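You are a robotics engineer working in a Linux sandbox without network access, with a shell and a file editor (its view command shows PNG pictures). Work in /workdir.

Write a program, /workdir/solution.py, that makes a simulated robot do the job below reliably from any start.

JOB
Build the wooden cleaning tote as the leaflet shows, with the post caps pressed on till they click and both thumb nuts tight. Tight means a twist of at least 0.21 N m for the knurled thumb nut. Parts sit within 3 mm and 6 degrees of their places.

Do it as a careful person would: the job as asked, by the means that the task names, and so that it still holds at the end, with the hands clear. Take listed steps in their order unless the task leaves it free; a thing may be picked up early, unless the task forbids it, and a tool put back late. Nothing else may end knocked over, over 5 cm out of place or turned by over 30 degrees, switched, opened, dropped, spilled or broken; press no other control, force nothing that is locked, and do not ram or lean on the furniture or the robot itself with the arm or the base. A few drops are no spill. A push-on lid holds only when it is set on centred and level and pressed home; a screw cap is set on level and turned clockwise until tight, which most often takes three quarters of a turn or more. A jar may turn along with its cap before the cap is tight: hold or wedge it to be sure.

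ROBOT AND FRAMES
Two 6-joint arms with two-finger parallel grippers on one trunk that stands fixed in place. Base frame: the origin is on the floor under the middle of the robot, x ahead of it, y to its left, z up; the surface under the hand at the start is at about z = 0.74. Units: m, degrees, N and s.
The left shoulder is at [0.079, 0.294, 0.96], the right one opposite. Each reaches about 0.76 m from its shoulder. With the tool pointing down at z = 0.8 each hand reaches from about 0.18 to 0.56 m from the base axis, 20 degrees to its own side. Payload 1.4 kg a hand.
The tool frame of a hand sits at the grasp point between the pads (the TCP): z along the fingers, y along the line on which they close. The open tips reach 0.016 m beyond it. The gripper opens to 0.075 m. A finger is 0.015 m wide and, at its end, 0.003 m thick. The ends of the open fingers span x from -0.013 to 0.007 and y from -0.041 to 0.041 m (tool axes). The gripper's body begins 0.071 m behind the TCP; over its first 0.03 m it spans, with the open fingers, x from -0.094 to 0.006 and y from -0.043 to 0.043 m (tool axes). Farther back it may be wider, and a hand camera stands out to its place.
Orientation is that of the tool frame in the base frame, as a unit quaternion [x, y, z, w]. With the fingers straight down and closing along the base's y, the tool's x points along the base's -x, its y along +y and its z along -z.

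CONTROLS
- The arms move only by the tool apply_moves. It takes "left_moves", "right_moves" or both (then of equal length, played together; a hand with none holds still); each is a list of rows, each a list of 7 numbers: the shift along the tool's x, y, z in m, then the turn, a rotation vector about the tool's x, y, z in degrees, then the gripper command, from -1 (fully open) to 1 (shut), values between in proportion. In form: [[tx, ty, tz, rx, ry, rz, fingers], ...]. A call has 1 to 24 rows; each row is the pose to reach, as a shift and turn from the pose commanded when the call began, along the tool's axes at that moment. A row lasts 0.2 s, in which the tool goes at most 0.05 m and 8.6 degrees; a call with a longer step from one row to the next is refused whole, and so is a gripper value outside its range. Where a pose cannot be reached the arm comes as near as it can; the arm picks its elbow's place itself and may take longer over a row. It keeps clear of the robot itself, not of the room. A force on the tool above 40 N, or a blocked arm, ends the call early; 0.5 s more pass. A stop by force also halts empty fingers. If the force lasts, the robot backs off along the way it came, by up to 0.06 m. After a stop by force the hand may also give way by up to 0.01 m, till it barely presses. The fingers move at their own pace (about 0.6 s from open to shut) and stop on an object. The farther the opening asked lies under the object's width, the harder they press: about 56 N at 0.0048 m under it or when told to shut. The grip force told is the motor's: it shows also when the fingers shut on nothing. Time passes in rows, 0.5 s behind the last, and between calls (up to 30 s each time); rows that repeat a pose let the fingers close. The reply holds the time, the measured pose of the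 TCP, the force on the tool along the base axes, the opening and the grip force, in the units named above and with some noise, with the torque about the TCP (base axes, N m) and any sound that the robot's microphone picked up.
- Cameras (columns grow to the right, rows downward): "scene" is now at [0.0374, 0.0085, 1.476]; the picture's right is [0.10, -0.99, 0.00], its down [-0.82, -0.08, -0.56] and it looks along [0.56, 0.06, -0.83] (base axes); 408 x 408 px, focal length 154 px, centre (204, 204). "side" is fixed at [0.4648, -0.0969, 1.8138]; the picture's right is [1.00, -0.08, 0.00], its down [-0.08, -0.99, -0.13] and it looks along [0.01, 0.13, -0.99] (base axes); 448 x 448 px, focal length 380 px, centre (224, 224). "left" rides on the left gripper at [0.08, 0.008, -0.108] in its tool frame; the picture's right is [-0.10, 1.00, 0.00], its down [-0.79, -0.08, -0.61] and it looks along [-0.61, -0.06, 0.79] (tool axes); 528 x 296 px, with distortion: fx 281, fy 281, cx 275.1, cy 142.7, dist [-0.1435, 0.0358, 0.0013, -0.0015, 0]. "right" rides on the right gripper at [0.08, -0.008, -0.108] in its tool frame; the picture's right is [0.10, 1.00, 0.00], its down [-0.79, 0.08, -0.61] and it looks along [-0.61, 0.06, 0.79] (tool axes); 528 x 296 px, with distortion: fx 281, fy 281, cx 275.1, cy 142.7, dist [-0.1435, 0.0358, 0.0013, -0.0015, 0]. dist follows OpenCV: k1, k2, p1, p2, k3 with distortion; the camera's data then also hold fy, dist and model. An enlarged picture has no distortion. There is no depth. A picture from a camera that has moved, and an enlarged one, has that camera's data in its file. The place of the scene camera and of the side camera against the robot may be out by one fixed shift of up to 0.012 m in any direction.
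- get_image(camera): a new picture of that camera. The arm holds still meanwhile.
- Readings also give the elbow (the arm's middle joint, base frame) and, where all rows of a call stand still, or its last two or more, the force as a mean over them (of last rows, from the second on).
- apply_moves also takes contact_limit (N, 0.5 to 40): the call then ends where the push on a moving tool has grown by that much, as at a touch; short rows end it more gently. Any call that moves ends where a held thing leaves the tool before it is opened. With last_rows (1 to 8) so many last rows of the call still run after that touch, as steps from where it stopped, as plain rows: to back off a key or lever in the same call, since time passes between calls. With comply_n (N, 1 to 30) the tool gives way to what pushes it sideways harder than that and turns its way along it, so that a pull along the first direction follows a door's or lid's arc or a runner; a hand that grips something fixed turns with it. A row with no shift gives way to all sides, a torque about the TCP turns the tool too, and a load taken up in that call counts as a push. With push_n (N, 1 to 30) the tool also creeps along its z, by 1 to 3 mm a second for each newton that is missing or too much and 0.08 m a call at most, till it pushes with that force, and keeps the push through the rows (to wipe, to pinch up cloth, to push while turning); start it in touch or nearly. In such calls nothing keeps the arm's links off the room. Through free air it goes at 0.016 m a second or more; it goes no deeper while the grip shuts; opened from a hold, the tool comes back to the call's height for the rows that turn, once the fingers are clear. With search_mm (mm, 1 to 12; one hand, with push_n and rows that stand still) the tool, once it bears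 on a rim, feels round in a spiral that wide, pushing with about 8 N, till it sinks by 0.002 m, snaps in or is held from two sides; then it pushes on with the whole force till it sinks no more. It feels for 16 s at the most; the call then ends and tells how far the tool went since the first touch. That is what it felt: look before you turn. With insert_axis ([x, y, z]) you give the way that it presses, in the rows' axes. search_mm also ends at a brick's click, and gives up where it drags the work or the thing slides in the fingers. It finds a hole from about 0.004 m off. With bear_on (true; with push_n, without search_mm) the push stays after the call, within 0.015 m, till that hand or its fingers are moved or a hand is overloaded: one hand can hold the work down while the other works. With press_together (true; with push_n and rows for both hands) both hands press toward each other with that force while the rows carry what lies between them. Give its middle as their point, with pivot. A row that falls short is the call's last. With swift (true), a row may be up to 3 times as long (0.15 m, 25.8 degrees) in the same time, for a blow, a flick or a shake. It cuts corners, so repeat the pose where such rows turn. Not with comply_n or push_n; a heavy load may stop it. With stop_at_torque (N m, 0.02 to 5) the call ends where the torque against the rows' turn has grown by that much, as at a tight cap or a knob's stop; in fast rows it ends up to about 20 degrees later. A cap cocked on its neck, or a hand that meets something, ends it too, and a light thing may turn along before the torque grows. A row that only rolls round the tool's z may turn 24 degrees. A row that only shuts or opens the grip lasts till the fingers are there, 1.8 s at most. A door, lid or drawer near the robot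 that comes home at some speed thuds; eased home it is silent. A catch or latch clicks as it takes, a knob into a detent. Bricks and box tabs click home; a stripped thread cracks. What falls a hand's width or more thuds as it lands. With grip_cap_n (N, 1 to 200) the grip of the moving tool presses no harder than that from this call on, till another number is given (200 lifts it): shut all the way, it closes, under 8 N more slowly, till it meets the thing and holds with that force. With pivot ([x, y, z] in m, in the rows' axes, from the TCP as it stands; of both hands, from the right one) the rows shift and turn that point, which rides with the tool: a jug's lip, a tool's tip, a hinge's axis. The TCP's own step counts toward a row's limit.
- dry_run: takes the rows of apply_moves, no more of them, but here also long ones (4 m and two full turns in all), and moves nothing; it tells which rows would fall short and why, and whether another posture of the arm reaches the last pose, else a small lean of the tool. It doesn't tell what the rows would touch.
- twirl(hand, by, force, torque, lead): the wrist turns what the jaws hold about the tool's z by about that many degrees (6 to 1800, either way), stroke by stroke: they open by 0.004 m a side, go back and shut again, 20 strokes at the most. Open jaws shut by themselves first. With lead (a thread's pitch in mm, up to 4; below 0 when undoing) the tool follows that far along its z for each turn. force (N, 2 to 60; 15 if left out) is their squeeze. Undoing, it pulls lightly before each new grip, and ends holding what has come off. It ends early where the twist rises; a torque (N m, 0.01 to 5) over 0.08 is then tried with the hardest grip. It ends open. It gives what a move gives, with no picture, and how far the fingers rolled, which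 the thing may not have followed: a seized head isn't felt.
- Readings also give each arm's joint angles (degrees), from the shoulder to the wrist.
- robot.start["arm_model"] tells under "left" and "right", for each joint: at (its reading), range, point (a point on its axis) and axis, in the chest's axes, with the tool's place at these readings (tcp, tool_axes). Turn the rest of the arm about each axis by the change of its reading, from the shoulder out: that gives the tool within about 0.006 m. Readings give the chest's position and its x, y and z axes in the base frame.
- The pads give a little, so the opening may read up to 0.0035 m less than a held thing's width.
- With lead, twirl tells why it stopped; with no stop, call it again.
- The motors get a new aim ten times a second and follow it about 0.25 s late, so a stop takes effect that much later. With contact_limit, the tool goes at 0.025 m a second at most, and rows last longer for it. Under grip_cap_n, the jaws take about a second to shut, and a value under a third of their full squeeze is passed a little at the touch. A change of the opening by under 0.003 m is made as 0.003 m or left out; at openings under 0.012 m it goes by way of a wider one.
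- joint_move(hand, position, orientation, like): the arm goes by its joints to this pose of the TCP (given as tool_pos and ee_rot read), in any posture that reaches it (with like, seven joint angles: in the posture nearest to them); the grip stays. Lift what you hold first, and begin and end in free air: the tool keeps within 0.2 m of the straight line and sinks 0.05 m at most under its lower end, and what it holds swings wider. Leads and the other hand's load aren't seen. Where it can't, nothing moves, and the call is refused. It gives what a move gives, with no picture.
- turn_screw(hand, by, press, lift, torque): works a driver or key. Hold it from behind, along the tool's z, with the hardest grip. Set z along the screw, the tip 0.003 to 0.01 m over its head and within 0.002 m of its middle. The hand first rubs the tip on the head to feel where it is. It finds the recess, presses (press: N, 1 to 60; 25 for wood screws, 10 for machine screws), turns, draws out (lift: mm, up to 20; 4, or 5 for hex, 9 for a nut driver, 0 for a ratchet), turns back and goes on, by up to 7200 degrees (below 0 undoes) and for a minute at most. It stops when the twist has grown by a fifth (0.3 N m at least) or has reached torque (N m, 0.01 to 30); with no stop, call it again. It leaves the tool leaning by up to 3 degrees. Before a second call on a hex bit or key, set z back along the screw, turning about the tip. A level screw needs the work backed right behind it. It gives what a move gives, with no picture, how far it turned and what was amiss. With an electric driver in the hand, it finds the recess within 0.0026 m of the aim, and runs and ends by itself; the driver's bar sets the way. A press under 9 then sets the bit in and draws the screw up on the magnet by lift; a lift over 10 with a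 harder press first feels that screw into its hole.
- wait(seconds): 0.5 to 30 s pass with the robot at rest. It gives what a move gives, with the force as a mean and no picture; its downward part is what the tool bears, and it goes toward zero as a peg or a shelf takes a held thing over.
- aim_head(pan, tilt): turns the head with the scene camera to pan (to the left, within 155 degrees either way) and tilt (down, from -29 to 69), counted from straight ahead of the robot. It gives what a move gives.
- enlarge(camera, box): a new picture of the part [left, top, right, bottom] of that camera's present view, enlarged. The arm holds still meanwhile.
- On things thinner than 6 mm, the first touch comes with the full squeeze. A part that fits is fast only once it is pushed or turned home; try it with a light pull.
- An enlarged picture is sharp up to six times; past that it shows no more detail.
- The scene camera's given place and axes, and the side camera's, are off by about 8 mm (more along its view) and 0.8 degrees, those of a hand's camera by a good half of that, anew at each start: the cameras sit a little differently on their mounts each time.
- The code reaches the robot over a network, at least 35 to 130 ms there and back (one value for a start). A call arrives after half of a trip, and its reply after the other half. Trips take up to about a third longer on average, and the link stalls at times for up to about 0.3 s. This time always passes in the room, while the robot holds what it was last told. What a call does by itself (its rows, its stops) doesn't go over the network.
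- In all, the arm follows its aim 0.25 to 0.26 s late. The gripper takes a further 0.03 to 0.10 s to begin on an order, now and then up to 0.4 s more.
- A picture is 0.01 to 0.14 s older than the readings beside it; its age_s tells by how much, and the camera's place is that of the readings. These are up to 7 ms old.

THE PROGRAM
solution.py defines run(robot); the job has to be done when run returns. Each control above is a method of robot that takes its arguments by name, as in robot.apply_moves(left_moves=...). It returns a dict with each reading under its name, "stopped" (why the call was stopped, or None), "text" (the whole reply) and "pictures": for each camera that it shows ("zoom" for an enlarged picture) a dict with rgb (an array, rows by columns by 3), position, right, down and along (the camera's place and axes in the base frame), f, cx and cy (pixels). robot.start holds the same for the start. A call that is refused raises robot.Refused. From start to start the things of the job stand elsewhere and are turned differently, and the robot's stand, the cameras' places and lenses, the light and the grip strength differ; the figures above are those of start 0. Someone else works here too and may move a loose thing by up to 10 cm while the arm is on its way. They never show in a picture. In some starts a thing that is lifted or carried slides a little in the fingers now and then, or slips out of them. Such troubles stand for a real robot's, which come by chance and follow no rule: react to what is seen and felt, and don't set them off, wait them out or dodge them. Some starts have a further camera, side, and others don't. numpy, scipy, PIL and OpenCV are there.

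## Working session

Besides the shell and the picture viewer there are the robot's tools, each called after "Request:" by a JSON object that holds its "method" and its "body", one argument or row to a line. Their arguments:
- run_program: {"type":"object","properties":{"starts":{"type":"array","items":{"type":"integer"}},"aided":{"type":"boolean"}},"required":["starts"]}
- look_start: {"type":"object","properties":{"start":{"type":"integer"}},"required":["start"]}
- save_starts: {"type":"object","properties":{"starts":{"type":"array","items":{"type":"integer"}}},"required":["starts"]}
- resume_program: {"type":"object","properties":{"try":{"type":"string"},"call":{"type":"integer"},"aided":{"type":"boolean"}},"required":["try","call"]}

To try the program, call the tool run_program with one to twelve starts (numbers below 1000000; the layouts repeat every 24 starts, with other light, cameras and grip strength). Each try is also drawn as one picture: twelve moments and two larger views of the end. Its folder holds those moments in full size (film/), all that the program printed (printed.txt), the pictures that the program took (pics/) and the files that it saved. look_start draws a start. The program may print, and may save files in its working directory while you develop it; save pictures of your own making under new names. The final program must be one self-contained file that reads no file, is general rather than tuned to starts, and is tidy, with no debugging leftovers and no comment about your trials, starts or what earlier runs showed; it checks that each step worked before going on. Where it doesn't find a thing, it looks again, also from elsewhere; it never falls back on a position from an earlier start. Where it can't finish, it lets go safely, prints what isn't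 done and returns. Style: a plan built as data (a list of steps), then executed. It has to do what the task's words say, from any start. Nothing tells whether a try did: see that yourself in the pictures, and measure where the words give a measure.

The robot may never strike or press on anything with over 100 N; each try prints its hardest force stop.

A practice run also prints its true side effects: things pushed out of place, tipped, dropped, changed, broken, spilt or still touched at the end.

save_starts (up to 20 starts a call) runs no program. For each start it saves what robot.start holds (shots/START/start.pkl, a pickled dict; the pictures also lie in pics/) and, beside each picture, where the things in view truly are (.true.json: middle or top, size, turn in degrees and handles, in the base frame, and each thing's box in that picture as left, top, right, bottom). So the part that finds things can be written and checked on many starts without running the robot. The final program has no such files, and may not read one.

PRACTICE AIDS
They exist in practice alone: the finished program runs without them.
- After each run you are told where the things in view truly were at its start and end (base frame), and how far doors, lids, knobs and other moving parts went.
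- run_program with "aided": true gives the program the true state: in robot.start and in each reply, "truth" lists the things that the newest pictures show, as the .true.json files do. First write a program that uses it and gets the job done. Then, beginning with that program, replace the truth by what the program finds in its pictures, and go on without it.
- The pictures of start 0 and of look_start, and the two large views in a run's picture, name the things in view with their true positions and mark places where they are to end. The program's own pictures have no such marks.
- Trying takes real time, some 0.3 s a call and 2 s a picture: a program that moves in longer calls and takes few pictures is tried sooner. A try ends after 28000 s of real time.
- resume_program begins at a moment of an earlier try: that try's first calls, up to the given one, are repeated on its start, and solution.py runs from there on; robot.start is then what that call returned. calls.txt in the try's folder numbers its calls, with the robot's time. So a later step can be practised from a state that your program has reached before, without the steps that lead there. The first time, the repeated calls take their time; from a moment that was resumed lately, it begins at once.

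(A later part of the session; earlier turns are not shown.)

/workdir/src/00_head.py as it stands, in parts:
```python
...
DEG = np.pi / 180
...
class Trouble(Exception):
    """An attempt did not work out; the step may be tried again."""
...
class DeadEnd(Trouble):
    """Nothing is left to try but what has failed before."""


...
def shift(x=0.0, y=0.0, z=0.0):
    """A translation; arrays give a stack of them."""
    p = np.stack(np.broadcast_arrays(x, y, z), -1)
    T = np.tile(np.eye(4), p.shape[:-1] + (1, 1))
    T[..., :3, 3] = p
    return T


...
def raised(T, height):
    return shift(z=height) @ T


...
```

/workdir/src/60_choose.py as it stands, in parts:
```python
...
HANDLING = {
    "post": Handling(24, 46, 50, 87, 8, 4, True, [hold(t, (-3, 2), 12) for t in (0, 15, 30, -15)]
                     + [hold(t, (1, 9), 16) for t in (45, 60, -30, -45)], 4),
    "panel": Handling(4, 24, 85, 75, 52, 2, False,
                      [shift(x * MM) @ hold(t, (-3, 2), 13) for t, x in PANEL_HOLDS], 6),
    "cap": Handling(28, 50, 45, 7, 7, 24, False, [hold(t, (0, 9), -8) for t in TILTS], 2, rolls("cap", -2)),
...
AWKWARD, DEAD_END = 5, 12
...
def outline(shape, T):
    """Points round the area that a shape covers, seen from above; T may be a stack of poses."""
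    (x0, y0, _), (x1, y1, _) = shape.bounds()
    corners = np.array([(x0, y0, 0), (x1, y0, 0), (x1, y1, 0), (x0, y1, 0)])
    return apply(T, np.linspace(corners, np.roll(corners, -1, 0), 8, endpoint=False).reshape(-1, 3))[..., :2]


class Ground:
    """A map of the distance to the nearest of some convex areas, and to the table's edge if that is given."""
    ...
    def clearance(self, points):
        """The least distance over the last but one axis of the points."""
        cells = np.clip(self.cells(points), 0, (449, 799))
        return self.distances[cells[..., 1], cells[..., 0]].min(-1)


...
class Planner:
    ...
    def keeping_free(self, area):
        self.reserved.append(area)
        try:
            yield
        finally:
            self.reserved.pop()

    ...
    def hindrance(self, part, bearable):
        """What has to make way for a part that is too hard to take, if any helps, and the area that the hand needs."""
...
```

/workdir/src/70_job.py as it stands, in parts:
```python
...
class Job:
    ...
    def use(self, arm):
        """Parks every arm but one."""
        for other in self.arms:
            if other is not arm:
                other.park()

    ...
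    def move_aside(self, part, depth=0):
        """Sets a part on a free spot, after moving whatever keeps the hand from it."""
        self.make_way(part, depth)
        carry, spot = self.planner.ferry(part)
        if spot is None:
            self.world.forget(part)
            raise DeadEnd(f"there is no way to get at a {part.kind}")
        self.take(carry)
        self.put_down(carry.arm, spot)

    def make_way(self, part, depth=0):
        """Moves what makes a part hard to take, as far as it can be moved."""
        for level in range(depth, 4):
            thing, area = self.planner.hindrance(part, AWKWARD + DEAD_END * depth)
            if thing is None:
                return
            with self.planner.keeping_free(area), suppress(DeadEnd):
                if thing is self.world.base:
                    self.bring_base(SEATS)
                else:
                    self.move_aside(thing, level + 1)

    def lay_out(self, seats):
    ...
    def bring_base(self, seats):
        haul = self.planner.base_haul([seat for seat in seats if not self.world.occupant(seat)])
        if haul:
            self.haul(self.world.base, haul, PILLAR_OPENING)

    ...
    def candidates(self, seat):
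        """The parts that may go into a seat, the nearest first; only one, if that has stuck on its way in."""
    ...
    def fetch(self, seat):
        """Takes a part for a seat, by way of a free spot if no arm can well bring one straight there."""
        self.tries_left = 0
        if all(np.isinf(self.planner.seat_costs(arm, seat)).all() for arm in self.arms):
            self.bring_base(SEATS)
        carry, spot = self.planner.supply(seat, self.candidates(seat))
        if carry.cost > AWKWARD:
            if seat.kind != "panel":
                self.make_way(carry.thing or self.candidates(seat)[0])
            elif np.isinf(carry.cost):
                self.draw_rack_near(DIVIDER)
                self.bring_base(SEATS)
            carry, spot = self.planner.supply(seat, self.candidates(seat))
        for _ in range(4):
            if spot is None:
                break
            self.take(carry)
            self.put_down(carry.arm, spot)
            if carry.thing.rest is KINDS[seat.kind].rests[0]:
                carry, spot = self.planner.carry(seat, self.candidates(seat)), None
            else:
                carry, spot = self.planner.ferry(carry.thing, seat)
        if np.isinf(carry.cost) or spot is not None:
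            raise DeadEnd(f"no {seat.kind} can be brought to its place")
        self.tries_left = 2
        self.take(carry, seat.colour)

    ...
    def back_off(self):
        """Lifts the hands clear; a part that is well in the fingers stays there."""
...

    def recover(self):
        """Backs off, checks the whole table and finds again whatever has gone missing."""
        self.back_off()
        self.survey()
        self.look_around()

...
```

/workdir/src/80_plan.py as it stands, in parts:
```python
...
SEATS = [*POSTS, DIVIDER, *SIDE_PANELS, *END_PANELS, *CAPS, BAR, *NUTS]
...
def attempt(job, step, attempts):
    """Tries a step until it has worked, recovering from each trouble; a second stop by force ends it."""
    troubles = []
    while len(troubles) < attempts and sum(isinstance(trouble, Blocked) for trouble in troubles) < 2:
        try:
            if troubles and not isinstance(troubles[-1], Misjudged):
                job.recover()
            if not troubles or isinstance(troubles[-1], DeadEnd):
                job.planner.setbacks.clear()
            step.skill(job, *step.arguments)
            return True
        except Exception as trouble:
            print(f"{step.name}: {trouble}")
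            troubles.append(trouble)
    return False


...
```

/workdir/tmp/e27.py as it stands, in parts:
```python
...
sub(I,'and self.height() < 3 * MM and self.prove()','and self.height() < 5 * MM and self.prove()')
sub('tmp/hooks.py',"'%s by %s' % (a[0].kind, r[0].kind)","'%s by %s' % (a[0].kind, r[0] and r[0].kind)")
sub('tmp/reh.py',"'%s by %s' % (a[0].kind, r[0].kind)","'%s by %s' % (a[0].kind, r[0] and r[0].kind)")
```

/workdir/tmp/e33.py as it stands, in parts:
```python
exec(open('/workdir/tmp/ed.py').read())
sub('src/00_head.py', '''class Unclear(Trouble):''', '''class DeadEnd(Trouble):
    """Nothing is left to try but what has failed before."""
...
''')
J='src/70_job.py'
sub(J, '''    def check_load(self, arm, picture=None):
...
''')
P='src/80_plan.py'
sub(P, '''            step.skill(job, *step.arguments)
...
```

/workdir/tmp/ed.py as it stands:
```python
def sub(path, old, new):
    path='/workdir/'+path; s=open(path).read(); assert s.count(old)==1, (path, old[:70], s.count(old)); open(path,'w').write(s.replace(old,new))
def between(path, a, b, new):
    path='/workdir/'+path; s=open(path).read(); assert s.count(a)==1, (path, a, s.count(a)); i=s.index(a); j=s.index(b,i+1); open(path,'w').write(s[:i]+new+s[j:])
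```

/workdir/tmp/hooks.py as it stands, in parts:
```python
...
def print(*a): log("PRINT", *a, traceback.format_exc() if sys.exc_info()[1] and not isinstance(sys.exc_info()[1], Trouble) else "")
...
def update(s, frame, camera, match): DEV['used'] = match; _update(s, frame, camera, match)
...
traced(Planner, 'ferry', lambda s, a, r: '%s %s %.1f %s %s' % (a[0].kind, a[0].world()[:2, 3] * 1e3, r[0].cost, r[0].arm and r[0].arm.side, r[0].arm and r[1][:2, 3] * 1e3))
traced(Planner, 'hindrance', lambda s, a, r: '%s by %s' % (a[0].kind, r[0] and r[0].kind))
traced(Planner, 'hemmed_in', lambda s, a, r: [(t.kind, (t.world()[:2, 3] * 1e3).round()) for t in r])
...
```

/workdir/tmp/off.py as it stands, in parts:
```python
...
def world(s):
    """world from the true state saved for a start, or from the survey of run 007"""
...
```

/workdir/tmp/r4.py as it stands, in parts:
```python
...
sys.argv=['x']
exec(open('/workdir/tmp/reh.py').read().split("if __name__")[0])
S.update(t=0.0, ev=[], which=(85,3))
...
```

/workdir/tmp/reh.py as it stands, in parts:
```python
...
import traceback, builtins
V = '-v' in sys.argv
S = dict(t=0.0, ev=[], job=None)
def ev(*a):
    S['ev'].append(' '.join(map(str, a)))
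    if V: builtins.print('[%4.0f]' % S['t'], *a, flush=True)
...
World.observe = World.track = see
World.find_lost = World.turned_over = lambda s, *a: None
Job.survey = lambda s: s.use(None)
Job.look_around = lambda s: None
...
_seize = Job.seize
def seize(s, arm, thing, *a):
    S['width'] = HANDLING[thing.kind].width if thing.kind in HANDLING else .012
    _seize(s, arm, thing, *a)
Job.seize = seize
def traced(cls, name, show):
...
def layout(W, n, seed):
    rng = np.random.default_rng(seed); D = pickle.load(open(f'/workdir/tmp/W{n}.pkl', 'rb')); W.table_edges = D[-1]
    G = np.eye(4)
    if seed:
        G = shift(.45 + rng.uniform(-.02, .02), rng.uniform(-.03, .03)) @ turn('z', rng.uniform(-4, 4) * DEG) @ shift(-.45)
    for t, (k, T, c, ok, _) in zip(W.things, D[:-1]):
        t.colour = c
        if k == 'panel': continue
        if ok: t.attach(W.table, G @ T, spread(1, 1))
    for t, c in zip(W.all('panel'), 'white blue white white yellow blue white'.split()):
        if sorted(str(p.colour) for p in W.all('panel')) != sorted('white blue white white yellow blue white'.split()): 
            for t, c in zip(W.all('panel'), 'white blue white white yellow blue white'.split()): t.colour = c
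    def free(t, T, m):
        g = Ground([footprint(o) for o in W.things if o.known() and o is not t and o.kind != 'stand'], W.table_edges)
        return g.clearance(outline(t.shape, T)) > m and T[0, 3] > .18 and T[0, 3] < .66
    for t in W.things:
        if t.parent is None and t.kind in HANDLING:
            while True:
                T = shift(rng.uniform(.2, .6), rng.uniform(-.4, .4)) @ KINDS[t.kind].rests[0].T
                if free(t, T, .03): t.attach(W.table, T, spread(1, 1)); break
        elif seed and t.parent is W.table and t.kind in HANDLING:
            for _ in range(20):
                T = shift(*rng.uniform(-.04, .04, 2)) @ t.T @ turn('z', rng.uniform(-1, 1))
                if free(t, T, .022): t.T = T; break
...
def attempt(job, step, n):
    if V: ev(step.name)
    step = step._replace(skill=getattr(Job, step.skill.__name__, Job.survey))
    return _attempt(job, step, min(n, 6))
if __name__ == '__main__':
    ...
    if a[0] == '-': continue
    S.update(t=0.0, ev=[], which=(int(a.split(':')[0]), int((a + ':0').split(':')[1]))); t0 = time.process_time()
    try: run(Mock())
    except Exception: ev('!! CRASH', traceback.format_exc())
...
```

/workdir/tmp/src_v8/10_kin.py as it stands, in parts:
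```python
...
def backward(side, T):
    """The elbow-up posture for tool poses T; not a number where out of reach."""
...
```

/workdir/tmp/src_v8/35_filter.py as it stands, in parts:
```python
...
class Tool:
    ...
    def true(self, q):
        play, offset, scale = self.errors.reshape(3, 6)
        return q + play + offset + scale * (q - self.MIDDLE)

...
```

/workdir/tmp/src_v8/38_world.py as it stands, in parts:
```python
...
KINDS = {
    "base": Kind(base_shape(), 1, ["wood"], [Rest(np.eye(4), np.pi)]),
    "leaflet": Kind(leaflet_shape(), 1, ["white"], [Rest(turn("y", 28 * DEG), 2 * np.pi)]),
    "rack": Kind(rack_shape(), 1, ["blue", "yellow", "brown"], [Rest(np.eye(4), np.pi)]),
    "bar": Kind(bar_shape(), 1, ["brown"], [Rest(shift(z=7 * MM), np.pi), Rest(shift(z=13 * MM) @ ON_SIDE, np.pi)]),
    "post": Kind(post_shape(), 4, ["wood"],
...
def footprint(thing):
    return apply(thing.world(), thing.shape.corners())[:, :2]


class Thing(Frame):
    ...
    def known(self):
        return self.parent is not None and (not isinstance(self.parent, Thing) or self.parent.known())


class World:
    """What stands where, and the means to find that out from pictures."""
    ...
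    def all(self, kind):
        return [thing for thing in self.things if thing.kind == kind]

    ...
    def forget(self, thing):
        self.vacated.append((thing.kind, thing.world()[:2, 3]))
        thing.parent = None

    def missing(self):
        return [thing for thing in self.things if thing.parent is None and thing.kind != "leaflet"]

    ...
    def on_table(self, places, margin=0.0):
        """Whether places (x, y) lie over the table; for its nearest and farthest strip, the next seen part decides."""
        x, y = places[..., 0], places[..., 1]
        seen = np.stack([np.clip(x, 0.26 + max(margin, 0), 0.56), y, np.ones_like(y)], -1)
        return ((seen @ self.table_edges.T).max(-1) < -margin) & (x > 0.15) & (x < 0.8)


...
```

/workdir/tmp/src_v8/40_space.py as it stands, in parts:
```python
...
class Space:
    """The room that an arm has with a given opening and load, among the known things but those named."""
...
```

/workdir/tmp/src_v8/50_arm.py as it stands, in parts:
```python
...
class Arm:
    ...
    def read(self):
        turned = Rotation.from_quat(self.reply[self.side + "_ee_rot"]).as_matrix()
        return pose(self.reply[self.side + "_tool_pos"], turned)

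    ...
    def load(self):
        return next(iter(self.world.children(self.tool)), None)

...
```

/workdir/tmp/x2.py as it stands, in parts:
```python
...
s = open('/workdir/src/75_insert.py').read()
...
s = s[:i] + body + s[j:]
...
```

```bash
cd /workdir && cat > tmp/e34.py <<'E'
exec(open('/workdir/tmp/ed.py').read())
sub('src/00_head.py', '''    """Nothing is left to try but what has failed before."""
''', '''    """Nothing is left to try but what has failed before; the suspects may lie otherwise than is thought."""

    def __init__(self, message, suspects=()):
        super().__init__(message)
        self.suspects = suspects
''')
J='src/70_job.py'
sub(J, '''            self.world.forget(part)
            raise DeadEnd(f"there is no way to get at a {part.kind}")
''', '''            raise DeadEnd(f"there is no way to get at a {part.kind}", [part])
''')
sub(J, '''        for level in range(depth, 4):
            thing, area = self.planner.hindrance(part, AWKWARD + DEAD_END * depth)
            if thing is None:
                return
            with self.planner.keeping_free(area), suppress(DeadEnd):
                if thing is self.world.base:
                    self.bring_base(SEATS)
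                else:
                    self.move_aside(thing, level + 1)
''', '''        with suppress(DeadEnd):
            for level in range(depth, 4):
                thing, area = self.planner.hindrance(part, AWKWARD + DEAD_END * depth)
                if thing is None:
                    return
                with self.planner.keeping_free(area):
                    if thing is self.world.base:
                        self.bring_base(SEATS)
                    else:
                        self.move_aside(thing, level + 1)
''')
sub(J, '''            raise DeadEnd(f"no {seat.kind} can be brought to its place")
''', '''            suspects = [] if seat.kind == "panel" else self.candidates(seat)[:1]
            raise DeadEnd(f"no {seat.kind} can be brought to its place", suspects)
''')
sub(J, '''    def recover(self):
        """Backs off, checks the whole table and finds again whatever has gone missing."""
        self.back_off()
''', '''    def recover(self, trouble):
        """Backs off, checks the whole table and finds again whatever has gone missing."""
        self.back_off()
        if isinstance(trouble, DeadEnd):
            self.use(None)
            self.planner.setbacks.clear()
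            for part in trouble.suspects:
                self.world.forget(part)
''')
P='src/80_plan.py'
sub(P, '''    troubles = []
''', '''    troubles = []
    job.planner.setbacks.clear()
''')
sub(P, '''                job.recover()
            if not troubles or isinstance(troubles[-1], DeadEnd):
                job.planner.setbacks.clear()
''', '''                job.recover(troubles[-1])
''')
R='tmp/reh.py'
sub(R, '''    _seize(s, arm, thing, *a)
''', '''    if M and thing.parent is s.world.table and thing.kind in HANDLING and S['moves'] < 3 and S['rng'].random() < .2:
        S['moves'] += 1; W = s.world
        g = Ground([footprint(o) for o in W.things if o.known() and o is not thing and o.kind != 'stand'], W.table_edges)
        for _ in range(50):
            an = S['rng'].uniform(0, 7); r = S['rng'].uniform(.04, .1); T = shift(r * np.cos(an), r * np.sin(an)) @ thing.T
            if g.clearance(outline(thing.shape, T)) > .01 and .2 < T[0, 3] < .62 and outline(thing.shape, T)[:, 0].min() > .18:
                thing.T = T; ev('   moved', thing.kind, (T[:2, 3] * 1e3).round()); raise Trouble('holds fast: moved')
    if thing.kind in HANDLING and thing.parent is s.world.table:
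        T = thing.world() @ a[0]; sp = Space(s.world, arm.tool, a[1], but=[thing]); q = backward(arm.side, T)
        room = sp.room(backward(arm.side, np.array([raised(T, h) for h in (0, .02, .045)])))[0].min()
        skew = abs(T[2, 1]) > .1
        ev('   seize', thing.kind, arm.side, (T[:2, 3] * 1e3).round(), 'room %.0f' % (room * 1e3), 'q', (q / DEG).round(), '!! awkward' if room < .005 or skew else '', 'skew' * int(skew))
    _seize(s, arm, thing, *a)
''')
sub(R, "V = '-v' in sys.argv\n", "V = '-v' in sys.argv; M = '-m' in sys.argv\n")
sub(R, "t0 = time.process_time()\n    try", "t0 = time.process_time(); S.update(moves=0, rng=np.random.default_rng(S['which'][1] + 77 * S['which'][0]))\n    try")
sub(R, "min(n, 6)", "min(n, 9)")
sub(R, "World.find_lost = World.turned_over = lambda s, *a: None\n", "World.find_lost = World.turned_over = World.forget = lambda s, *a: None\n")
sub('tmp/hooks.py', "'%s by %s' % (a[0].kind, r[0] and r[0].kind))", "'%s by %s' % (a[0].kind, r[0] and r[0].kind))")
E
python3 tmp/e34.py && ./build.sh && cat > tmp/mkw.py <<'E'
exec(open('/workdir/tmp/off.py').read())
for n in map(int, sys.argv[1:]): world(n); print(n, flush=True)
E
(OMP_NUM_THREADS=1 python3 tmp/mkw.py 87 109 77 102 92 93 & OMP_NUM_THREADS=1 python3 tmp/mkw.py 72 76 81 83 91; wait) 2>&1 | tr '\n' ' '; OMP_NUM_THREADS=1 python3 tmp/reh.py -v 87 | cut -c1-160 | head -70
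```

```text
built 2674
72 87 76 109 81 77 83 102 91 92 93 [   0] survey the table
[   9] calibrate the arms
[  62] look for hidden parts
[  62] draw the rack within reach
[  62]    best_haul rack 0.7 left [294. 292.] -> [344. 292.] turn 0 blockers [] (0.0)
[  88] set the base within reach
[  88]    best_haul base 9.9 left [462.  78.] -> [395. 100.] turn -15 blockers ['bar'] (0.3)
[  88]    hemmed_in [('bar', array([251.,  60.]))] (8.3)
[  88]    hindrance bar by None (0.5)
[  88]    seize bar left [251.  60.] room 20 q [-56.  34. 116.  30.  -0.  33.]  
[ 114]    put_down [410. 415.] up 1.00 left (0.7)
[ 133] put in the corner post 1
[ 133]    supply post 0.7 left [ 356. -106.]  (0.1)
[ 133]    seize post left [ 355. -103.] room 40 q [-54.  55.  63.  48.   5.  18.]  
[ 169] put in the corner post 2
[ 169]    supply post 1.5 left [452. -76.]  (0.0)
[ 169]    seize post left [448. -76.] room 40 q [-48.  56.  62.  41. -22. -44.]  
[ 201] put in the corner post 3
[ 201]    supply post 1.4 right [ 286. -259.]  (0.1)
[ 201]    seize post right [ 286. -262.] room 40 q [ -2.   7. 140.  37. -30. -97.]  
[ 243] put in the corner post 4
[ 243]    supply post 0.4 right [ 453. -300.]  (0.1)
[ 243]    seize post right [ 451. -302.] room 40 q [  3.  42.  86.  51.   0. -34.]  
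[ 275] lay out the parts that the tote would hem in
[ 275] put in the yellow divider
[ 275]    supply panel 1.6 left [377. 282.]  (0.1)
[ 328] put in the white side panel 1
[ 328]    supply panel 0.6 left [247. 322.]  (0.9)
[ 365] put in the white side panel 2
[ 365]    supply panel 1.5 left [442. 261.]  (0.4)
[ 402] put in the white side panel 3
[ 402]    supply panel 1.4 left [344. 292.]  (0.2)
[ 435] put in the white side panel 4
[ 435]    supply panel 1.3 left [312. 302.]  (0.1)
[ 469] put in the blue end panel 1
[ 469]    supply panel 0.7 left [279. 312.]  (0.3)
[ 506] put in the blue end panel 2
[ 506]    supply panel 0.2 left [409. 272.]  (0.2)
[ 543] press on the post cap 1
[ 543]    supply cap 0.0 left [261. -53.]  (0.3)
[ 543]    seize cap left [261. -53.] room 28 q [-63.  51.  82.  46.  -0.  27.]  
[ 571] !! The post cap 1 holds fast in its seat, though no click was heard. 
[ 571] press on the post cap 2
[ 571]    supply cap 1.1 right [ 399. -201.] FERRY [ 330. -135.] (4.4)
[ 571]    seize cap right [ 399. -201.] room 29 q [ 13.  41. 101.  37.   0.  28.]  
[ 595]    put_down [ 330. -135.] up 1.00 right (0.2)
[ 595]    seize cap left [ 329. -133.] room 29 q [-58.  61.  62.  42.   0.   2.]  
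[ 628] !! The post cap 2 holds fast in its seat, though no click was heard. 
[ 628] press on the post cap 3
[ 628]    supply cap 0.3 right [ 493. -364.]  (0.4)
[ 628]    seize cap right [ 491. -363.] room 26 q [-8. 45. 93. 27.  2.  6.]  
[ 665] !! The post cap 3 holds fast in its seat, though no click was heard. 
[ 665] press on the post cap 4
[ 665]    supply cap 1.3 right [ 197. -190.] FERRY [ 310. -185.] (2.1)
[ 665]    seize cap right [ 200. -188.] room 12 q [ 35.  41. 120.  47.  -2.   5.]  
[ 684]    put_down [ 310. -185.] up 1.00 right (0.3)
[ 684]    seize cap right [ 310. -185.] room 29 q [ 21.  30. 123.  27.   0.  21.]  
[ 705] !! The post cap 4 holds fast in its seat, though no click was heard. 
[ 705] lay on the handle bar
[ 705]    supply bar 0.3 left [410. 415.]  (0.0)
[ 705]    seize bar left [408. 415.] room 29 q [ 18.  34. 114.  18.   5.  18.]  
[ 739] screw on the thumb nut 1
[ 739]    supply nut 0.1 left [525. 330.]  (0.2)
[ 739]    seize nut left [525. 330.] room 28 q [  9.  60.  66.  54.  -0. -66.]  
[ 791]    stroke 30
[ 793] screw on the thumb nut 2
[ 793]    supply nut 0.8 right [ 258. -336.] FERRY [ 310. -135.] (1.3)
[ 793]    seize nut right [ 258. -336.] room 27 q [-19.  17. 145.  18.  -0.  41.]  
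[ 820]    put_down [ 310. -135.] up 1.00 right (0.6)
[ 820]    seize nut left [ 311. -133.] room 29 q [-60.  60.  64.  45.  11.  44.]  
```

```bash
cd /workdir && ls shots | sort -n | tr '\n' ' '; ls shots/15 shots/15/pics; python3 -c "
import json
d=json.load(open('shots/15/pics/000_scene.true.json'))
for t in (d if isinstance(d,list) else d['things']): print({k:v for k,v in t.items() if k!='box'})
" | cut -c1-220
```

```text
0 1 2 3 4 5 6 7 8 9 10 11 ls: cannot access 'shots/15': No such file or directory
ls: cannot access 'shots/15/pics': No such file or directory
Traceback (most recent call last):
  File "<string>", line 3, in <module>
    d=json.load(open('shots/15/pics/000_scene.true.json'))
                ~~~~^^^^^^^^^^^^^^^^^^^^^^^^^^^^^^^^^^^^^
FileNotFoundError: [Errno 2] No such file or directory: 'shots/15/pics/000_scene.true.json'
```

Request:
{"method": "save_starts", "body": {
  "starts": [12,13,14,15,16,17,18,19,20,21,22,23]
}}

```text
shots/12: start.pkl, pics/000_scene.true.json, pics/000_right.true.json, pics/000_left.true.json, pics/000_side.true.json
shots/13: start.pkl, pics/000_scene.true.json, pics/000_right.true.json, pics/000_left.true.json, pics/000_side.true.json
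shots/14: start.pkl, pics/000_scene.true.json, pics/000_right.true.json, pics/000_left.true.json, pics/000_side.true.json
shots/15: start.pkl, pics/000_scene.true.json, pics/000_right.true.json, pics/000_left.true.json, pics/000_side.true.json
shots/16: start.pkl, pics/000_scene.true.json, pics/000_right.true.json, pics/000_left.true.json, pics/000_side.true.json
shots/17: start.pkl, pics/000_scene.true.json, pics/000_right.true.json, pics/000_left.true.json, pics/000_side.true.json
shots/18: start.pkl, pics/000_scene.true.json, pics/000_right.true.json, pics/000_left.true.json, pics/000_side.true.json
shots/19: start.pkl, pics/000_scene.true.json, pics/000_right.true.json, pics/000_left.true.json, pics/000_side.true.json
shots/20: start.pkl, pics/000_scene.true.json, pics/000_right.true.json, pics/000_left.true.json, pics/000_side.true.json
shots/21: start.pkl, pics/000_scene.true.json, pics/000_right.true.json, pics/000_left.true.json, pics/000_side.true.json
shots/22: start.pkl, pics/000_scene.true.json, pics/000_right.true.json, pics/000_left.true.json, pics/000_side.true.json
shots/23: start.pkl, pics/000_scene.true.json, pics/000_right.true.json, pics/000_left.true.json, pics/000_side.true.json
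```

```bash
cd /workdir && ls shots/15 shots/15/pics; python3 -c "
import json,glob
for f in sorted(glob.glob('shots/15/pics/*.true.json')):
  d=json.load(open(f)); print(f, type(d))
  for t in (d if isinstance(d,list) else d['things']):
    if 'scene' in f: print({k:v for k,v in t.items() if k!='box'})
" | cut -c1-250
```

```text
shots/15:
pics
start.pkl

shots/15/pics:
000_left.json
000_left.png
000_left.true.json
000_right.json
000_right.png
000_right.true.json
000_scene.json
000_scene.png
000_scene.true.json
000_side.json
000_side.png
000_side.true.json
shots/15/pics/000_left.true.json <class 'dict'>
shots/15/pics/000_right.true.json <class 'dict'>
shots/15/pics/000_scene.true.json <class 'dict'>
{'name': 'tote base', 'centre': [0.479, 0.062, 0.834], 'size': [0.264, 0.154, 0.189], 'yaw': -157.0, 'tilt': 0, 'foot_top_z': [0.74, 0.929]}
{'name': 'grooved post', 'centre': [0.464, -0.316, 0.78], 'size': [0.024, 0.024, 0.08], 'yaw': -54.0, 'tilt': 0, 'foot_top_z': [0.74, 0.82]}
{'name': 'grooved post', 'centre': [0.466, -0.091, 0.78], 'size': [0.024, 0.024, 0.08], 'yaw': -89.0, 'tilt': 0, 'foot_top_z': [0.74, 0.82]}
{'name': 'grooved post', 'centre': [0.298, -0.272, 0.78], 'size': [0.024, 0.024, 0.08], 'yaw': 93.0, 'tilt': 0, 'foot_top_z': [0.74, 0.82]}
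{'name': 'grooved post', 'centre': [0.37, -0.121, 0.78], 'size': [0.024, 0.024, 0.08], 'yaw': 16.0, 'tilt': 0, 'foot_top_z': [0.74, 0.82]}
{'name': 'tote panel', 'centre': [0.216, 0.309, 0.783], 'size': [0.095, 0.004, 0.074], 'yaw': -108.0, 'tilt': 0, 'foot_top_z': [0.746, 0.82]}
{'name': 'tote panel', 'centre': [0.281, 0.288, 0.783], 'size': [0.095, 0.004, 0.074], 'yaw': -108.0, 'tilt': 0, 'foot_top_z': [0.746, 0.82]}
{'name': 'tote panel', 'centre': [0.313, 0.277, 0.783], 'size': [0.095, 0.004, 0.074], 'yaw': -108.0, 'tilt': 0, 'foot_top_z': [0.746, 0.82]}
{'name': 'tote panel', 'centre': [0.411, 0.246, 0.783], 'size': [0.095, 0.004, 0.074], 'yaw': -108.0, 'tilt': 0, 'foot_top_z': [0.746, 0.82]}
{'name': 'tote panel', 'centre': [0.249, 0.298, 0.783], 'size': [0.095, 0.004, 0.074], 'yaw': -108.0, 'tilt': 0, 'foot_top_z': [0.746, 0.82]}
{'name': 'tote panel', 'centre': [0.378, 0.256, 0.783], 'size': [0.095, 0.004, 0.074], 'yaw': -108.0, 'tilt': 0, 'foot_top_z': [0.746, 0.82]}
{'name': 'tote panel', 'centre': [0.346, 0.267, 0.783], 'size': [0.095, 0.004, 0.074], 'yaw': -108.0, 'tilt': 0, 'foot_top_z': [0.746, 0.82]}
{'name': 'handle bar', 'centre': [0.267, 0.047, 0.747], 'size': [0.026, 0.148, 0.014], 'yaw': 1.0, 'tilt': 0, 'foot_top_z': [0.74, 0.754]}
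{'name': 'post cap', 'centre': [0.411, -0.216, 0.751], 'size': [0.028, 0.028, 0.022], 'yaw': -99.0, 'tilt': 0, 'foot_top_z': [0.74, 0.762]}
{'name': 'post cap', 'centre': [0.503, -0.379, 0.751], 'size': [0.028, 0.028, 0.022], 'yaw': -143.0, 'tilt': 0, 'foot_top_z': [0.74, 0.762]}
{'name': 'post cap', 'centre': [0.209, -0.202, 0.751], 'size': [0.028, 0.028, 0.022], 'yaw': -124.0, 'tilt': 0, 'foot_top_z': [0.74, 0.762]}
shots/15/pics/000_side.true.json <class 'dict'>
```

```bash
cd /workdir && python3 -c "
import json,glob,collections
for n in range(24):
  seen={}
  for f in sorted(glob.glob(f'shots/{n}/pics/*.true.json')):
    d=json.load(open(f))
    for t in d['things']: seen[(t['name'],tuple(t['centre']))]=t
  print(n, dict(collections.Counter(k[0] for k in seen)), [k for k in d if k!='things'])
" | cut -c1-200 | head -8; grep -h "find .* True" runs/032_start87/out.txt | head -20; grep -h "hemmed\|best_haul" runs/0{26,27,30}_start{15,39,63}/out.txt 2>/dev/null | cut -c1-170
```

```text
0 {'tote base': 1, 'grooved post': 4, 'tote panel': 7, 'handle bar': 1, 'post cap': 3} ['time_s']
1 {'tote base': 1, 'grooved post': 4, 'tote panel': 7, 'handle bar': 1, 'post cap': 3} ['time_s']
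2 {'tote base': 1, 'grooved post': 4, 'tote panel': 7, 'handle bar': 1, 'post cap': 3} ['time_s']
3 {'tote base': 1, 'grooved post': 4, 'tote panel': 7, 'handle bar': 1, 'post cap': 3} ['time_s']
4 {'tote base': 1, 'grooved post': 4, 'tote panel': 7, 'handle bar': 1, 'post cap': 3} ['time_s']
5 {'tote base': 1, 'grooved post': 4, 'tote panel': 7, 'handle bar': 1, 'post cap': 3} ['time_s']
6 {'tote base': 1, 'grooved post': 4, 'tote panel': 7, 'handle bar': 1, 'post cap': 3} ['time_s']
7 {'tote base': 1, 'grooved post': 4, 'tote panel': 7, 'handle bar': 1, 'post cap': 3} ['time_s']
[  11   11]  find base up 1 True [462.5  75.8 740. ] (7.9)
[  11   11]  find leaflet up 1 True [ 544.4 -274.   741.2] (4.4)
[  11   11]  find rack up 1 True [297.5 292.3 740.5] (6.1)
[  11   11]  find bar up 1 True [253.   61.  747.2] (3.9)
[  11   11]  find post up 1 True [ 356.6 -105.9  780. ] (2.2)
[  11   11]  find post up 1 True [ 286.5 -258.8  779.8] (2.1)
[  11   11]  find post up 1 True [ 453.5 -300.6  779.9] (1.8)
[  11   11]  find post up 1 True [452.5 -75.9 779.9] (1.3)
[  11   11]  find nut up 1 True [ 258.  -336.4  747.2] (0.3)
[  11   11]  find cap up 1 True [261.8 -53.4 750.8] (0.5)
[  11   11]  find cap up 1 True [ 399.2 -201.5  750.7] (0.4)
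[  11   11]  find cap up 1 True [ 493.1 -364.3  750.7] (0.3)
[  11   11]  find cap up 1 True [ 197.  -190.4  750.8] (0.3)
[  52  107]  find nut up 0 True [196.6 -32.  752.7] (0.8)
[  73  155]  find nut up 1 True [198.2 -32.7 747.6] (0.1)
[ 510  959]  find nut up 1 True [200.3 -28.5 745.9] (0.1)
[  46   98]  best_haul base 11.4 left [492.2  62.5] -> [395. 100.] turn -15 blockers ['bar'] (0.9)
[ 276  429]  hemmed_in [] (7.4)
```

```bash
cd /workdir && cat > tmp/e35.py <<'E'
exec(open('/workdir/tmp/ed.py').read())
R='tmp/reh.py'
sub(R, '''    for t, (k, T, c, ok, _) in zip(W.things, D[:-1]):
''', '''    import json
    tb = [t for t in json.load(open(f'/workdir/shots/{n % 24}/pics/000_scene.true.json'))['things'] if 'base' in t['name']]
    if tb: G = G @ shift(*(np.array(tb[0]['centre'][:2]) - D[0][1][:2, 3]))
    for t, (k, T, c, ok, _) in zip(W.things, D[:-1]):
''')
sub(R, '''            while True:
                T = shift(rng.uniform(.2, .6), rng.uniform(-.4, .4)) @ KINDS[t.kind].rests[0].T
''', '''            for k in itertools.count():
                T = shift(rng.uniform(.187, .205 if k < 30 else .6), rng.uniform(-.4, .4) * (.3 if k < 5 else 1)) @ KINDS[t.kind].rests[0].T
                if n % 24 == 15 and k == 0 and not seed: T = shift(.19, -.024) @ KINDS[t.kind].rests[0].T
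''')
sub(R, "T[0, 3] > .18 and T[0, 3] < .66", "T[0, 3] > .187 and T[0, 3] < .66 and outline(t.shape, T)[:, 0].min() > .17")
E
python3 tmp/e35.py; OMP_NUM_THREADS=1 python3 tmp/reh.py -v 87 | cut -c1-160 | grep -v "panel\|holds fast" | head -60
```

```text
[   0] survey the table
[   9] calibrate the arms
[  52] look for hidden parts
[  52] draw the rack within reach
[  52]    best_haul rack 0.5 left [311. 275.] -> [336. 275.] turn 0 blockers [] (0.0)
[  77] set the base within reach
[  77]    best_haul base 12.9 left [479.  62.] -> [395. 100.] turn -30 blockers ['bar'] (0.2)
[  77]    hemmed_in [('bar', array([268.,  44.]))] (6.0)
[  77]    hindrance bar by None (0.3)
[  77]    seize bar left [268.  44.] room 28 q [-55.  37. 109.  33.  -0.  33.]  
[ 103]    put_down [530. 315.] up 1.00 left (0.6)
[ 125] put in the corner post 1
[ 125]    supply post 1.1 left [ 372. -123.]  (0.0)
[ 125]    seize post left [ 375. -122.] room 40 q [-62.  62.  53.  62. -15. 100.]  
[ 165] put in the corner post 2
[ 165]    supply post 3.5 right [468. -92.] FERRY [410. -60.] (0.8)
[ 165]    seize post right [469. -95.] room 40 q [ 31.  54.  64.  61.   0. -60.]  
[ 194]    put_down [410. -60.] up 1.00 right (0.1)
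[ 194]    seize post left [412. -59.] room 40 q [-55.  58.  62.  59. -15.  95.]  
[ 242] put in the corner post 3
[ 242]    supply post 1.4 right [ 470. -317.]  (0.0)
[ 242]    seize post right [ 467. -319.] room 40 q [ -7.  28. 113.  17. -20. -40.]  
[ 285] put in the corner post 4
[ 285]    supply post 0.4 right [ 303. -275.]  (0.0)
[ 285]    seize post right [ 300. -275.] room 40 q [  6.  16. 128.  35.   0.   1.]  
[ 319] lay out the parts that the tote would hem in
[ 319] put in the yellow divider
[ 594] press on the post cap 1
[ 594]    supply cap 0.1 left [278. -69.]  (0.1)
[ 594]    seize cap left [278. -69.] room 29 q [-63.  55.  76.  49.  -0.  42.]  
[ 618] press on the post cap 2
[ 618]    supply cap 1.3 right [ 416. -217.] FERRY [ 370. -110.] (3.0)
[ 618]    seize cap right [ 416. -217.] room 29 q [10. 44. 97. 39.  0. 25.]  
[ 647]    put_down [ 370. -110.] up 1.00 right (0.2)
[ 647]    seize cap left [ 369. -108.] room 29 q [-53.  62.  60.  43.   2.   7.]  
[ 683] press on the post cap 3
[ 683]    supply cap 0.6 right [ 213. -206.] FERRY [ 310. -110.] (2.4)
[ 683]    seize cap right [ 214. -204.] room 14 q [ 41.  28. 134.  33.   5. -19.]  
[ 713]    put_down [ 310. -110.] up 1.00 right (0.2)
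[ 713]    seize cap left [ 310. -110.] room 29 q [-53.  60.  65.  55.  -0. -83.]  
[ 750] press on the post cap 4
[ 750]    supply cap 0.0 right [ 509. -380.]  (0.2)
[ 750]    seize cap right [ 509. -380.] room 22 q [ -5.  55.  75.  50.  -0. -80.]  
[ 787] lay on the handle bar
[ 787]    supply bar 0.3 left [530. 315.]  (0.1)
[ 787]    seize bar left [530. 313.] room 22 q [  1.  56.  71.  52. -15. -88.]  
[ 828] screw on the thumb nut 1
[ 828]    supply nut 0.1 left [447. 342.]  (0.1)
[ 828]    seize nut left [447. 342.] room 27 q [ 6. 49. 87. 44.  0.  6.]  
[ 878]    stroke 30
[ 880] screw on the thumb nut 2
[ 880]    supply nut 0.8 right [ 274. -352.] FERRY [ 310. -135.] (1.1)
[ 880]    seize nut right [ 274. -352.] room 23 q [ -7.  21. 139.  20.  -0. -37.]  
[ 909]    put_down [ 310. -135.] up 1.00 right (0.3)
[ 909]    seize nut left [ 311. -133.] room 29 q [-60.  60.  64.  45.  11.  44.]  
[ 973]    stroke 25
[ 974] put the rack back
[ 974] take the hands clear
[ 983] !! The tote is built. 
87 OK   t 983 cpu 37 maxcost 3.5 putdowns 5 hauls ['r', 'b'] strokes ['30', '25']
```

```bash
cd /workdir && cat > tmp/e36.py <<'E'
exec(open('/workdir/tmp/ed.py').read())
R='tmp/reh.py'
sub(R, "o is not t and o.kind != 'stand'], W.table_edges)\n        return g.clearance(outline(t.shape, T)) > m and", "o is not t and o.kind != 'stand'])\n        return g.clearance(outline(t.shape, T)) > m and W.on_table(outline(t.shape, T), .01).all() and")
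sub(R, "o is not thing and o.kind != 'stand'], W.table_edges)", "o is not thing and o.kind != 'stand'])")
sub(R, "> .01 and .2 < T[0, 3] < .62 and", "> .01 and W.on_table(outline(thing.shape, T), .01).all() and .19 < T[0, 3] < .62 and")
E
python3 tmp/e36.py; OMP_NUM_THREADS=1 python3 tmp/reh.py -v 87 | cut -c1-160 | grep -v "panel\|holds fast" | head -40
```

```text
[   0] survey the table
[   9] calibrate the arms
[  52] look for hidden parts
[  52] draw the rack within reach
[  52]    best_haul rack 0.5 left [311. 275.] -> [336. 275.] turn 0 blockers [] (0.0)
[  77] set the base within reach
[  77]    best_haul base 12.9 left [479.  62.] -> [395. 100.] turn -30 blockers ['bar'] (0.2)
[  77]    hemmed_in [('bar', array([268.,  44.]))] (6.0)
[  77]    hindrance bar by None (0.3)
[  77]    seize bar left [268.  44.] room 28 q [-55.  37. 109.  33.  -0.  33.]  
[ 102]    put_down [470. 365.] up 1.00 left (0.4)
[ 123] put in the corner post 1
[ 123]    supply post 1.1 left [ 372. -123.]  (0.0)
[ 123]    seize post left [ 375. -122.] room 40 q [-62.  62.  53.  62. -15. 100.]  
[ 163] put in the corner post 2
[ 163]    supply post 3.5 right [468. -92.] FERRY [410. -60.] (0.8)
[ 163]    seize post right [469. -95.] room 40 q [ 31.  54.  64.  61.   0. -60.]  
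[ 192]    put_down [410. -60.] up 1.00 right (0.2)
[ 192]    seize post left [412. -59.] room 40 q [-55.  58.  62.  59. -15.  95.]  
[ 241] put in the corner post 3
[ 241]    supply post 1.4 right [ 470. -317.]  (0.1)
[ 241]    seize post right [ 467. -319.] room 40 q [ -7.  28. 113.  17. -20. -40.]  
[ 283] put in the corner post 4
[ 283]    supply post 0.4 right [ 303. -275.]  (0.1)
[ 283]    seize post right [ 300. -275.] room 40 q [  6.  16. 128.  35.   0.   1.]  
[ 317] lay out the parts that the tote would hem in
[ 317] put in the yellow divider
[ 593] press on the post cap 1
[ 593]    supply cap 0.1 left [278. -69.]  (0.2)
[ 593]    seize cap left [278. -69.] room 29 q [-63.  55.  76.  49.  -0.  42.]  
[ 617] press on the post cap 2
[ 617]    supply cap 1.3 right [ 416. -217.] FERRY [ 370. -110.] (3.3)
[ 617]    seize cap right [ 416. -217.] room 29 q [10. 44. 97. 39.  0. 25.]  
[ 646]    put_down [ 370. -110.] up 1.00 right (0.2)
[ 646]    seize cap left [ 369. -108.] room 29 q [-53.  62.  60.  43.   2.   7.]  
[ 681] press on the post cap 3
[ 681]    supply cap 0.6 right [ 213. -206.] FERRY [ 310. -110.] (2.6)
[ 681]    seize cap right [ 214. -204.] room 14 q [ 41.  28. 134.  33.   5. -19.]  
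[ 711]    put_down [ 310. -110.] up 1.00 right (0.3)
[ 711]    seize cap left [ 310. -110.] room 29 q [-53.  60.  65.  55.  -0. -83.]  
```

```bash
cd /workdir && cat > tmp/r87.py <<'E'
import sys
src=open('/workdir/tmp/reh.py').read().replace("    if tb: G =", "    tb[0]['centre'][:2] = [.488, .055]\n    if tb: G =").replace("shift(.19, -.024)","shift(.196, -.03)")
exec(src)
E
OMP_NUM_THREADS=1 python3 tmp/r87.py -v 87 | cut -c1-160 | grep -v "panel\|holds fast" | head -44
```

```text
[   0] survey the table
[   9] calibrate the arms
[  50] look for hidden parts
[  50] draw the rack within reach
[  50]    best_haul rack 0.5 left [320. 268.] -> [345. 268.] turn 0 blockers [] (0.0)
[  75] set the base within reach
[  75]    best_haul base 13.2 left [488.  55.] -> [395. 100.] turn -30 blockers ['bar'] (0.5)
[  75]    hemmed_in [('bar', array([277.,  37.]))] (7.7)
[  75]    hindrance bar by None (0.4)
[  75]    seize bar left [277.  37.] room 28 q [-55.  39. 106.  35.  -0.  34.]  
[ 101]    put_down [410. 390.] up 1.00 left (0.5)
[ 124] put in the corner post 1
[ 124]    supply post 1.6 left [ 381. -130.]  (0.0)
[ 124]    seize post left [ 380. -126.] room 30 q [-51.  49.  75.  27.  10.  19.]  
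[ 157] put in the corner post 2
[ 157]    supply post 3.6 right [477. -99.] FERRY [410. -60.] (1.0)
[ 157]    seize post right [ 478. -102.] room 40 q [ 30.  56.  62.  62.   0. -61.]  
[ 187]    put_down [410. -60.] up 1.00 right (0.2)
[ 187]    seize post left [412. -59.] room 40 q [-55.  58.  62.  59. -15.  95.]  
[ 236] put in the corner post 3
[ 236]    supply post 1.4 right [ 479. -324.]  (0.1)
[ 236]    seize post right [ 476. -326.] room 40 q [ -8.  30. 110.  19. -21. -41.]  
[ 280] put in the corner post 4
[ 280]    supply post 0.4 right [ 312. -282.]  (0.1)
[ 280]    seize post right [ 309. -282.] room 40 q [  4.  18. 126.  36.   0.  -0.]  
[ 314] lay out the parts that the tote would hem in
[ 314] put in the yellow divider
[ 593] press on the post cap 1
[ 593]    supply cap 0.1 left [287. -76.]  (0.2)
[ 593]    seize cap left [287. -76.] room 21 q [-64.  55.  75.  50.  -0.  56.]  
[ 617] press on the post cap 2
[ 617]    supply cap 1.3 right [ 425. -224.] FERRY [ 370. -110.] (3.3)
[ 617]    seize cap right [ 425. -224.] room 29 q [ 9. 45. 94. 40.  0. 24.]  
[ 645]    put_down [ 370. -110.] up 1.00 right (0.2)
[ 645]    seize cap left [ 369. -108.] room 29 q [-53.  62.  60.  43.   2.   7.]  
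[ 678] press on the post cap 3
[ 678]    supply cap 0.5 right [ 222. -213.] FERRY [ 310. -110.] (2.9)
[ 678]    seize cap right [ 222. -213.] room 12 q [ 37.  15. 148.  17.   0. -38.]  
[ 708]    put_down [ 310. -110.] up 1.00 right (0.4)
[ 708]    seize cap left [ 310. -110.] room 29 q [-53.  60.  65.  55.  -0. -83.]  
[ 743] press on the post cap 4
[ 743]    supply cap 0.0 right [ 518. -387.]  (0.2)
[ 743]    seize cap right [ 518. -387.] room 22 q [ -5.  57.  71.  52.  -0. -80.]  
[ 777] lay on the handle bar
```

```bash
cd /workdir && ls && wc -l src/* solution.py && cat build.sh && ls runs | tail -15
```

```text
__pycache__
a1.py
a2.py
a3.py
a4.py
a5.py
a6.py
a7.py
build.sh
dev.py
exp.py
explib.py
kin.py
kinlib.py
mont.py
pics
plot.py
runs
sh.sh
shots
sm.sh
solution.py
src
start0
tmp
v0.py
   139 src/00_head.py
    65 src/10_kin.py
   242 src/20_shapes.py
   227 src/30_vision.py
   117 src/35_filter.py
   311 src/38_world.py
   139 src/40_space.py
   186 src/50_arm.py
   432 src/60_choose.py
   444 src/70_job.py
   303 src/75_insert.py
    69 src/80_plan.py
  2674 solution.py
  5348 total
#!/bin/bash
# usage: build.sh [extra dev files...]
cd /workdir; cat src/*.py "$@" > solution.py; python3 -m py_compile solution.py && echo built $(wc -l < solution.py)
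031_start84
031_start85
031_start86
032_start102
032_start109
032_start72
032_start76
032_start77
032_start81
032_start83
032_start85
032_start87
032_start91
032_start92
032_start93
```

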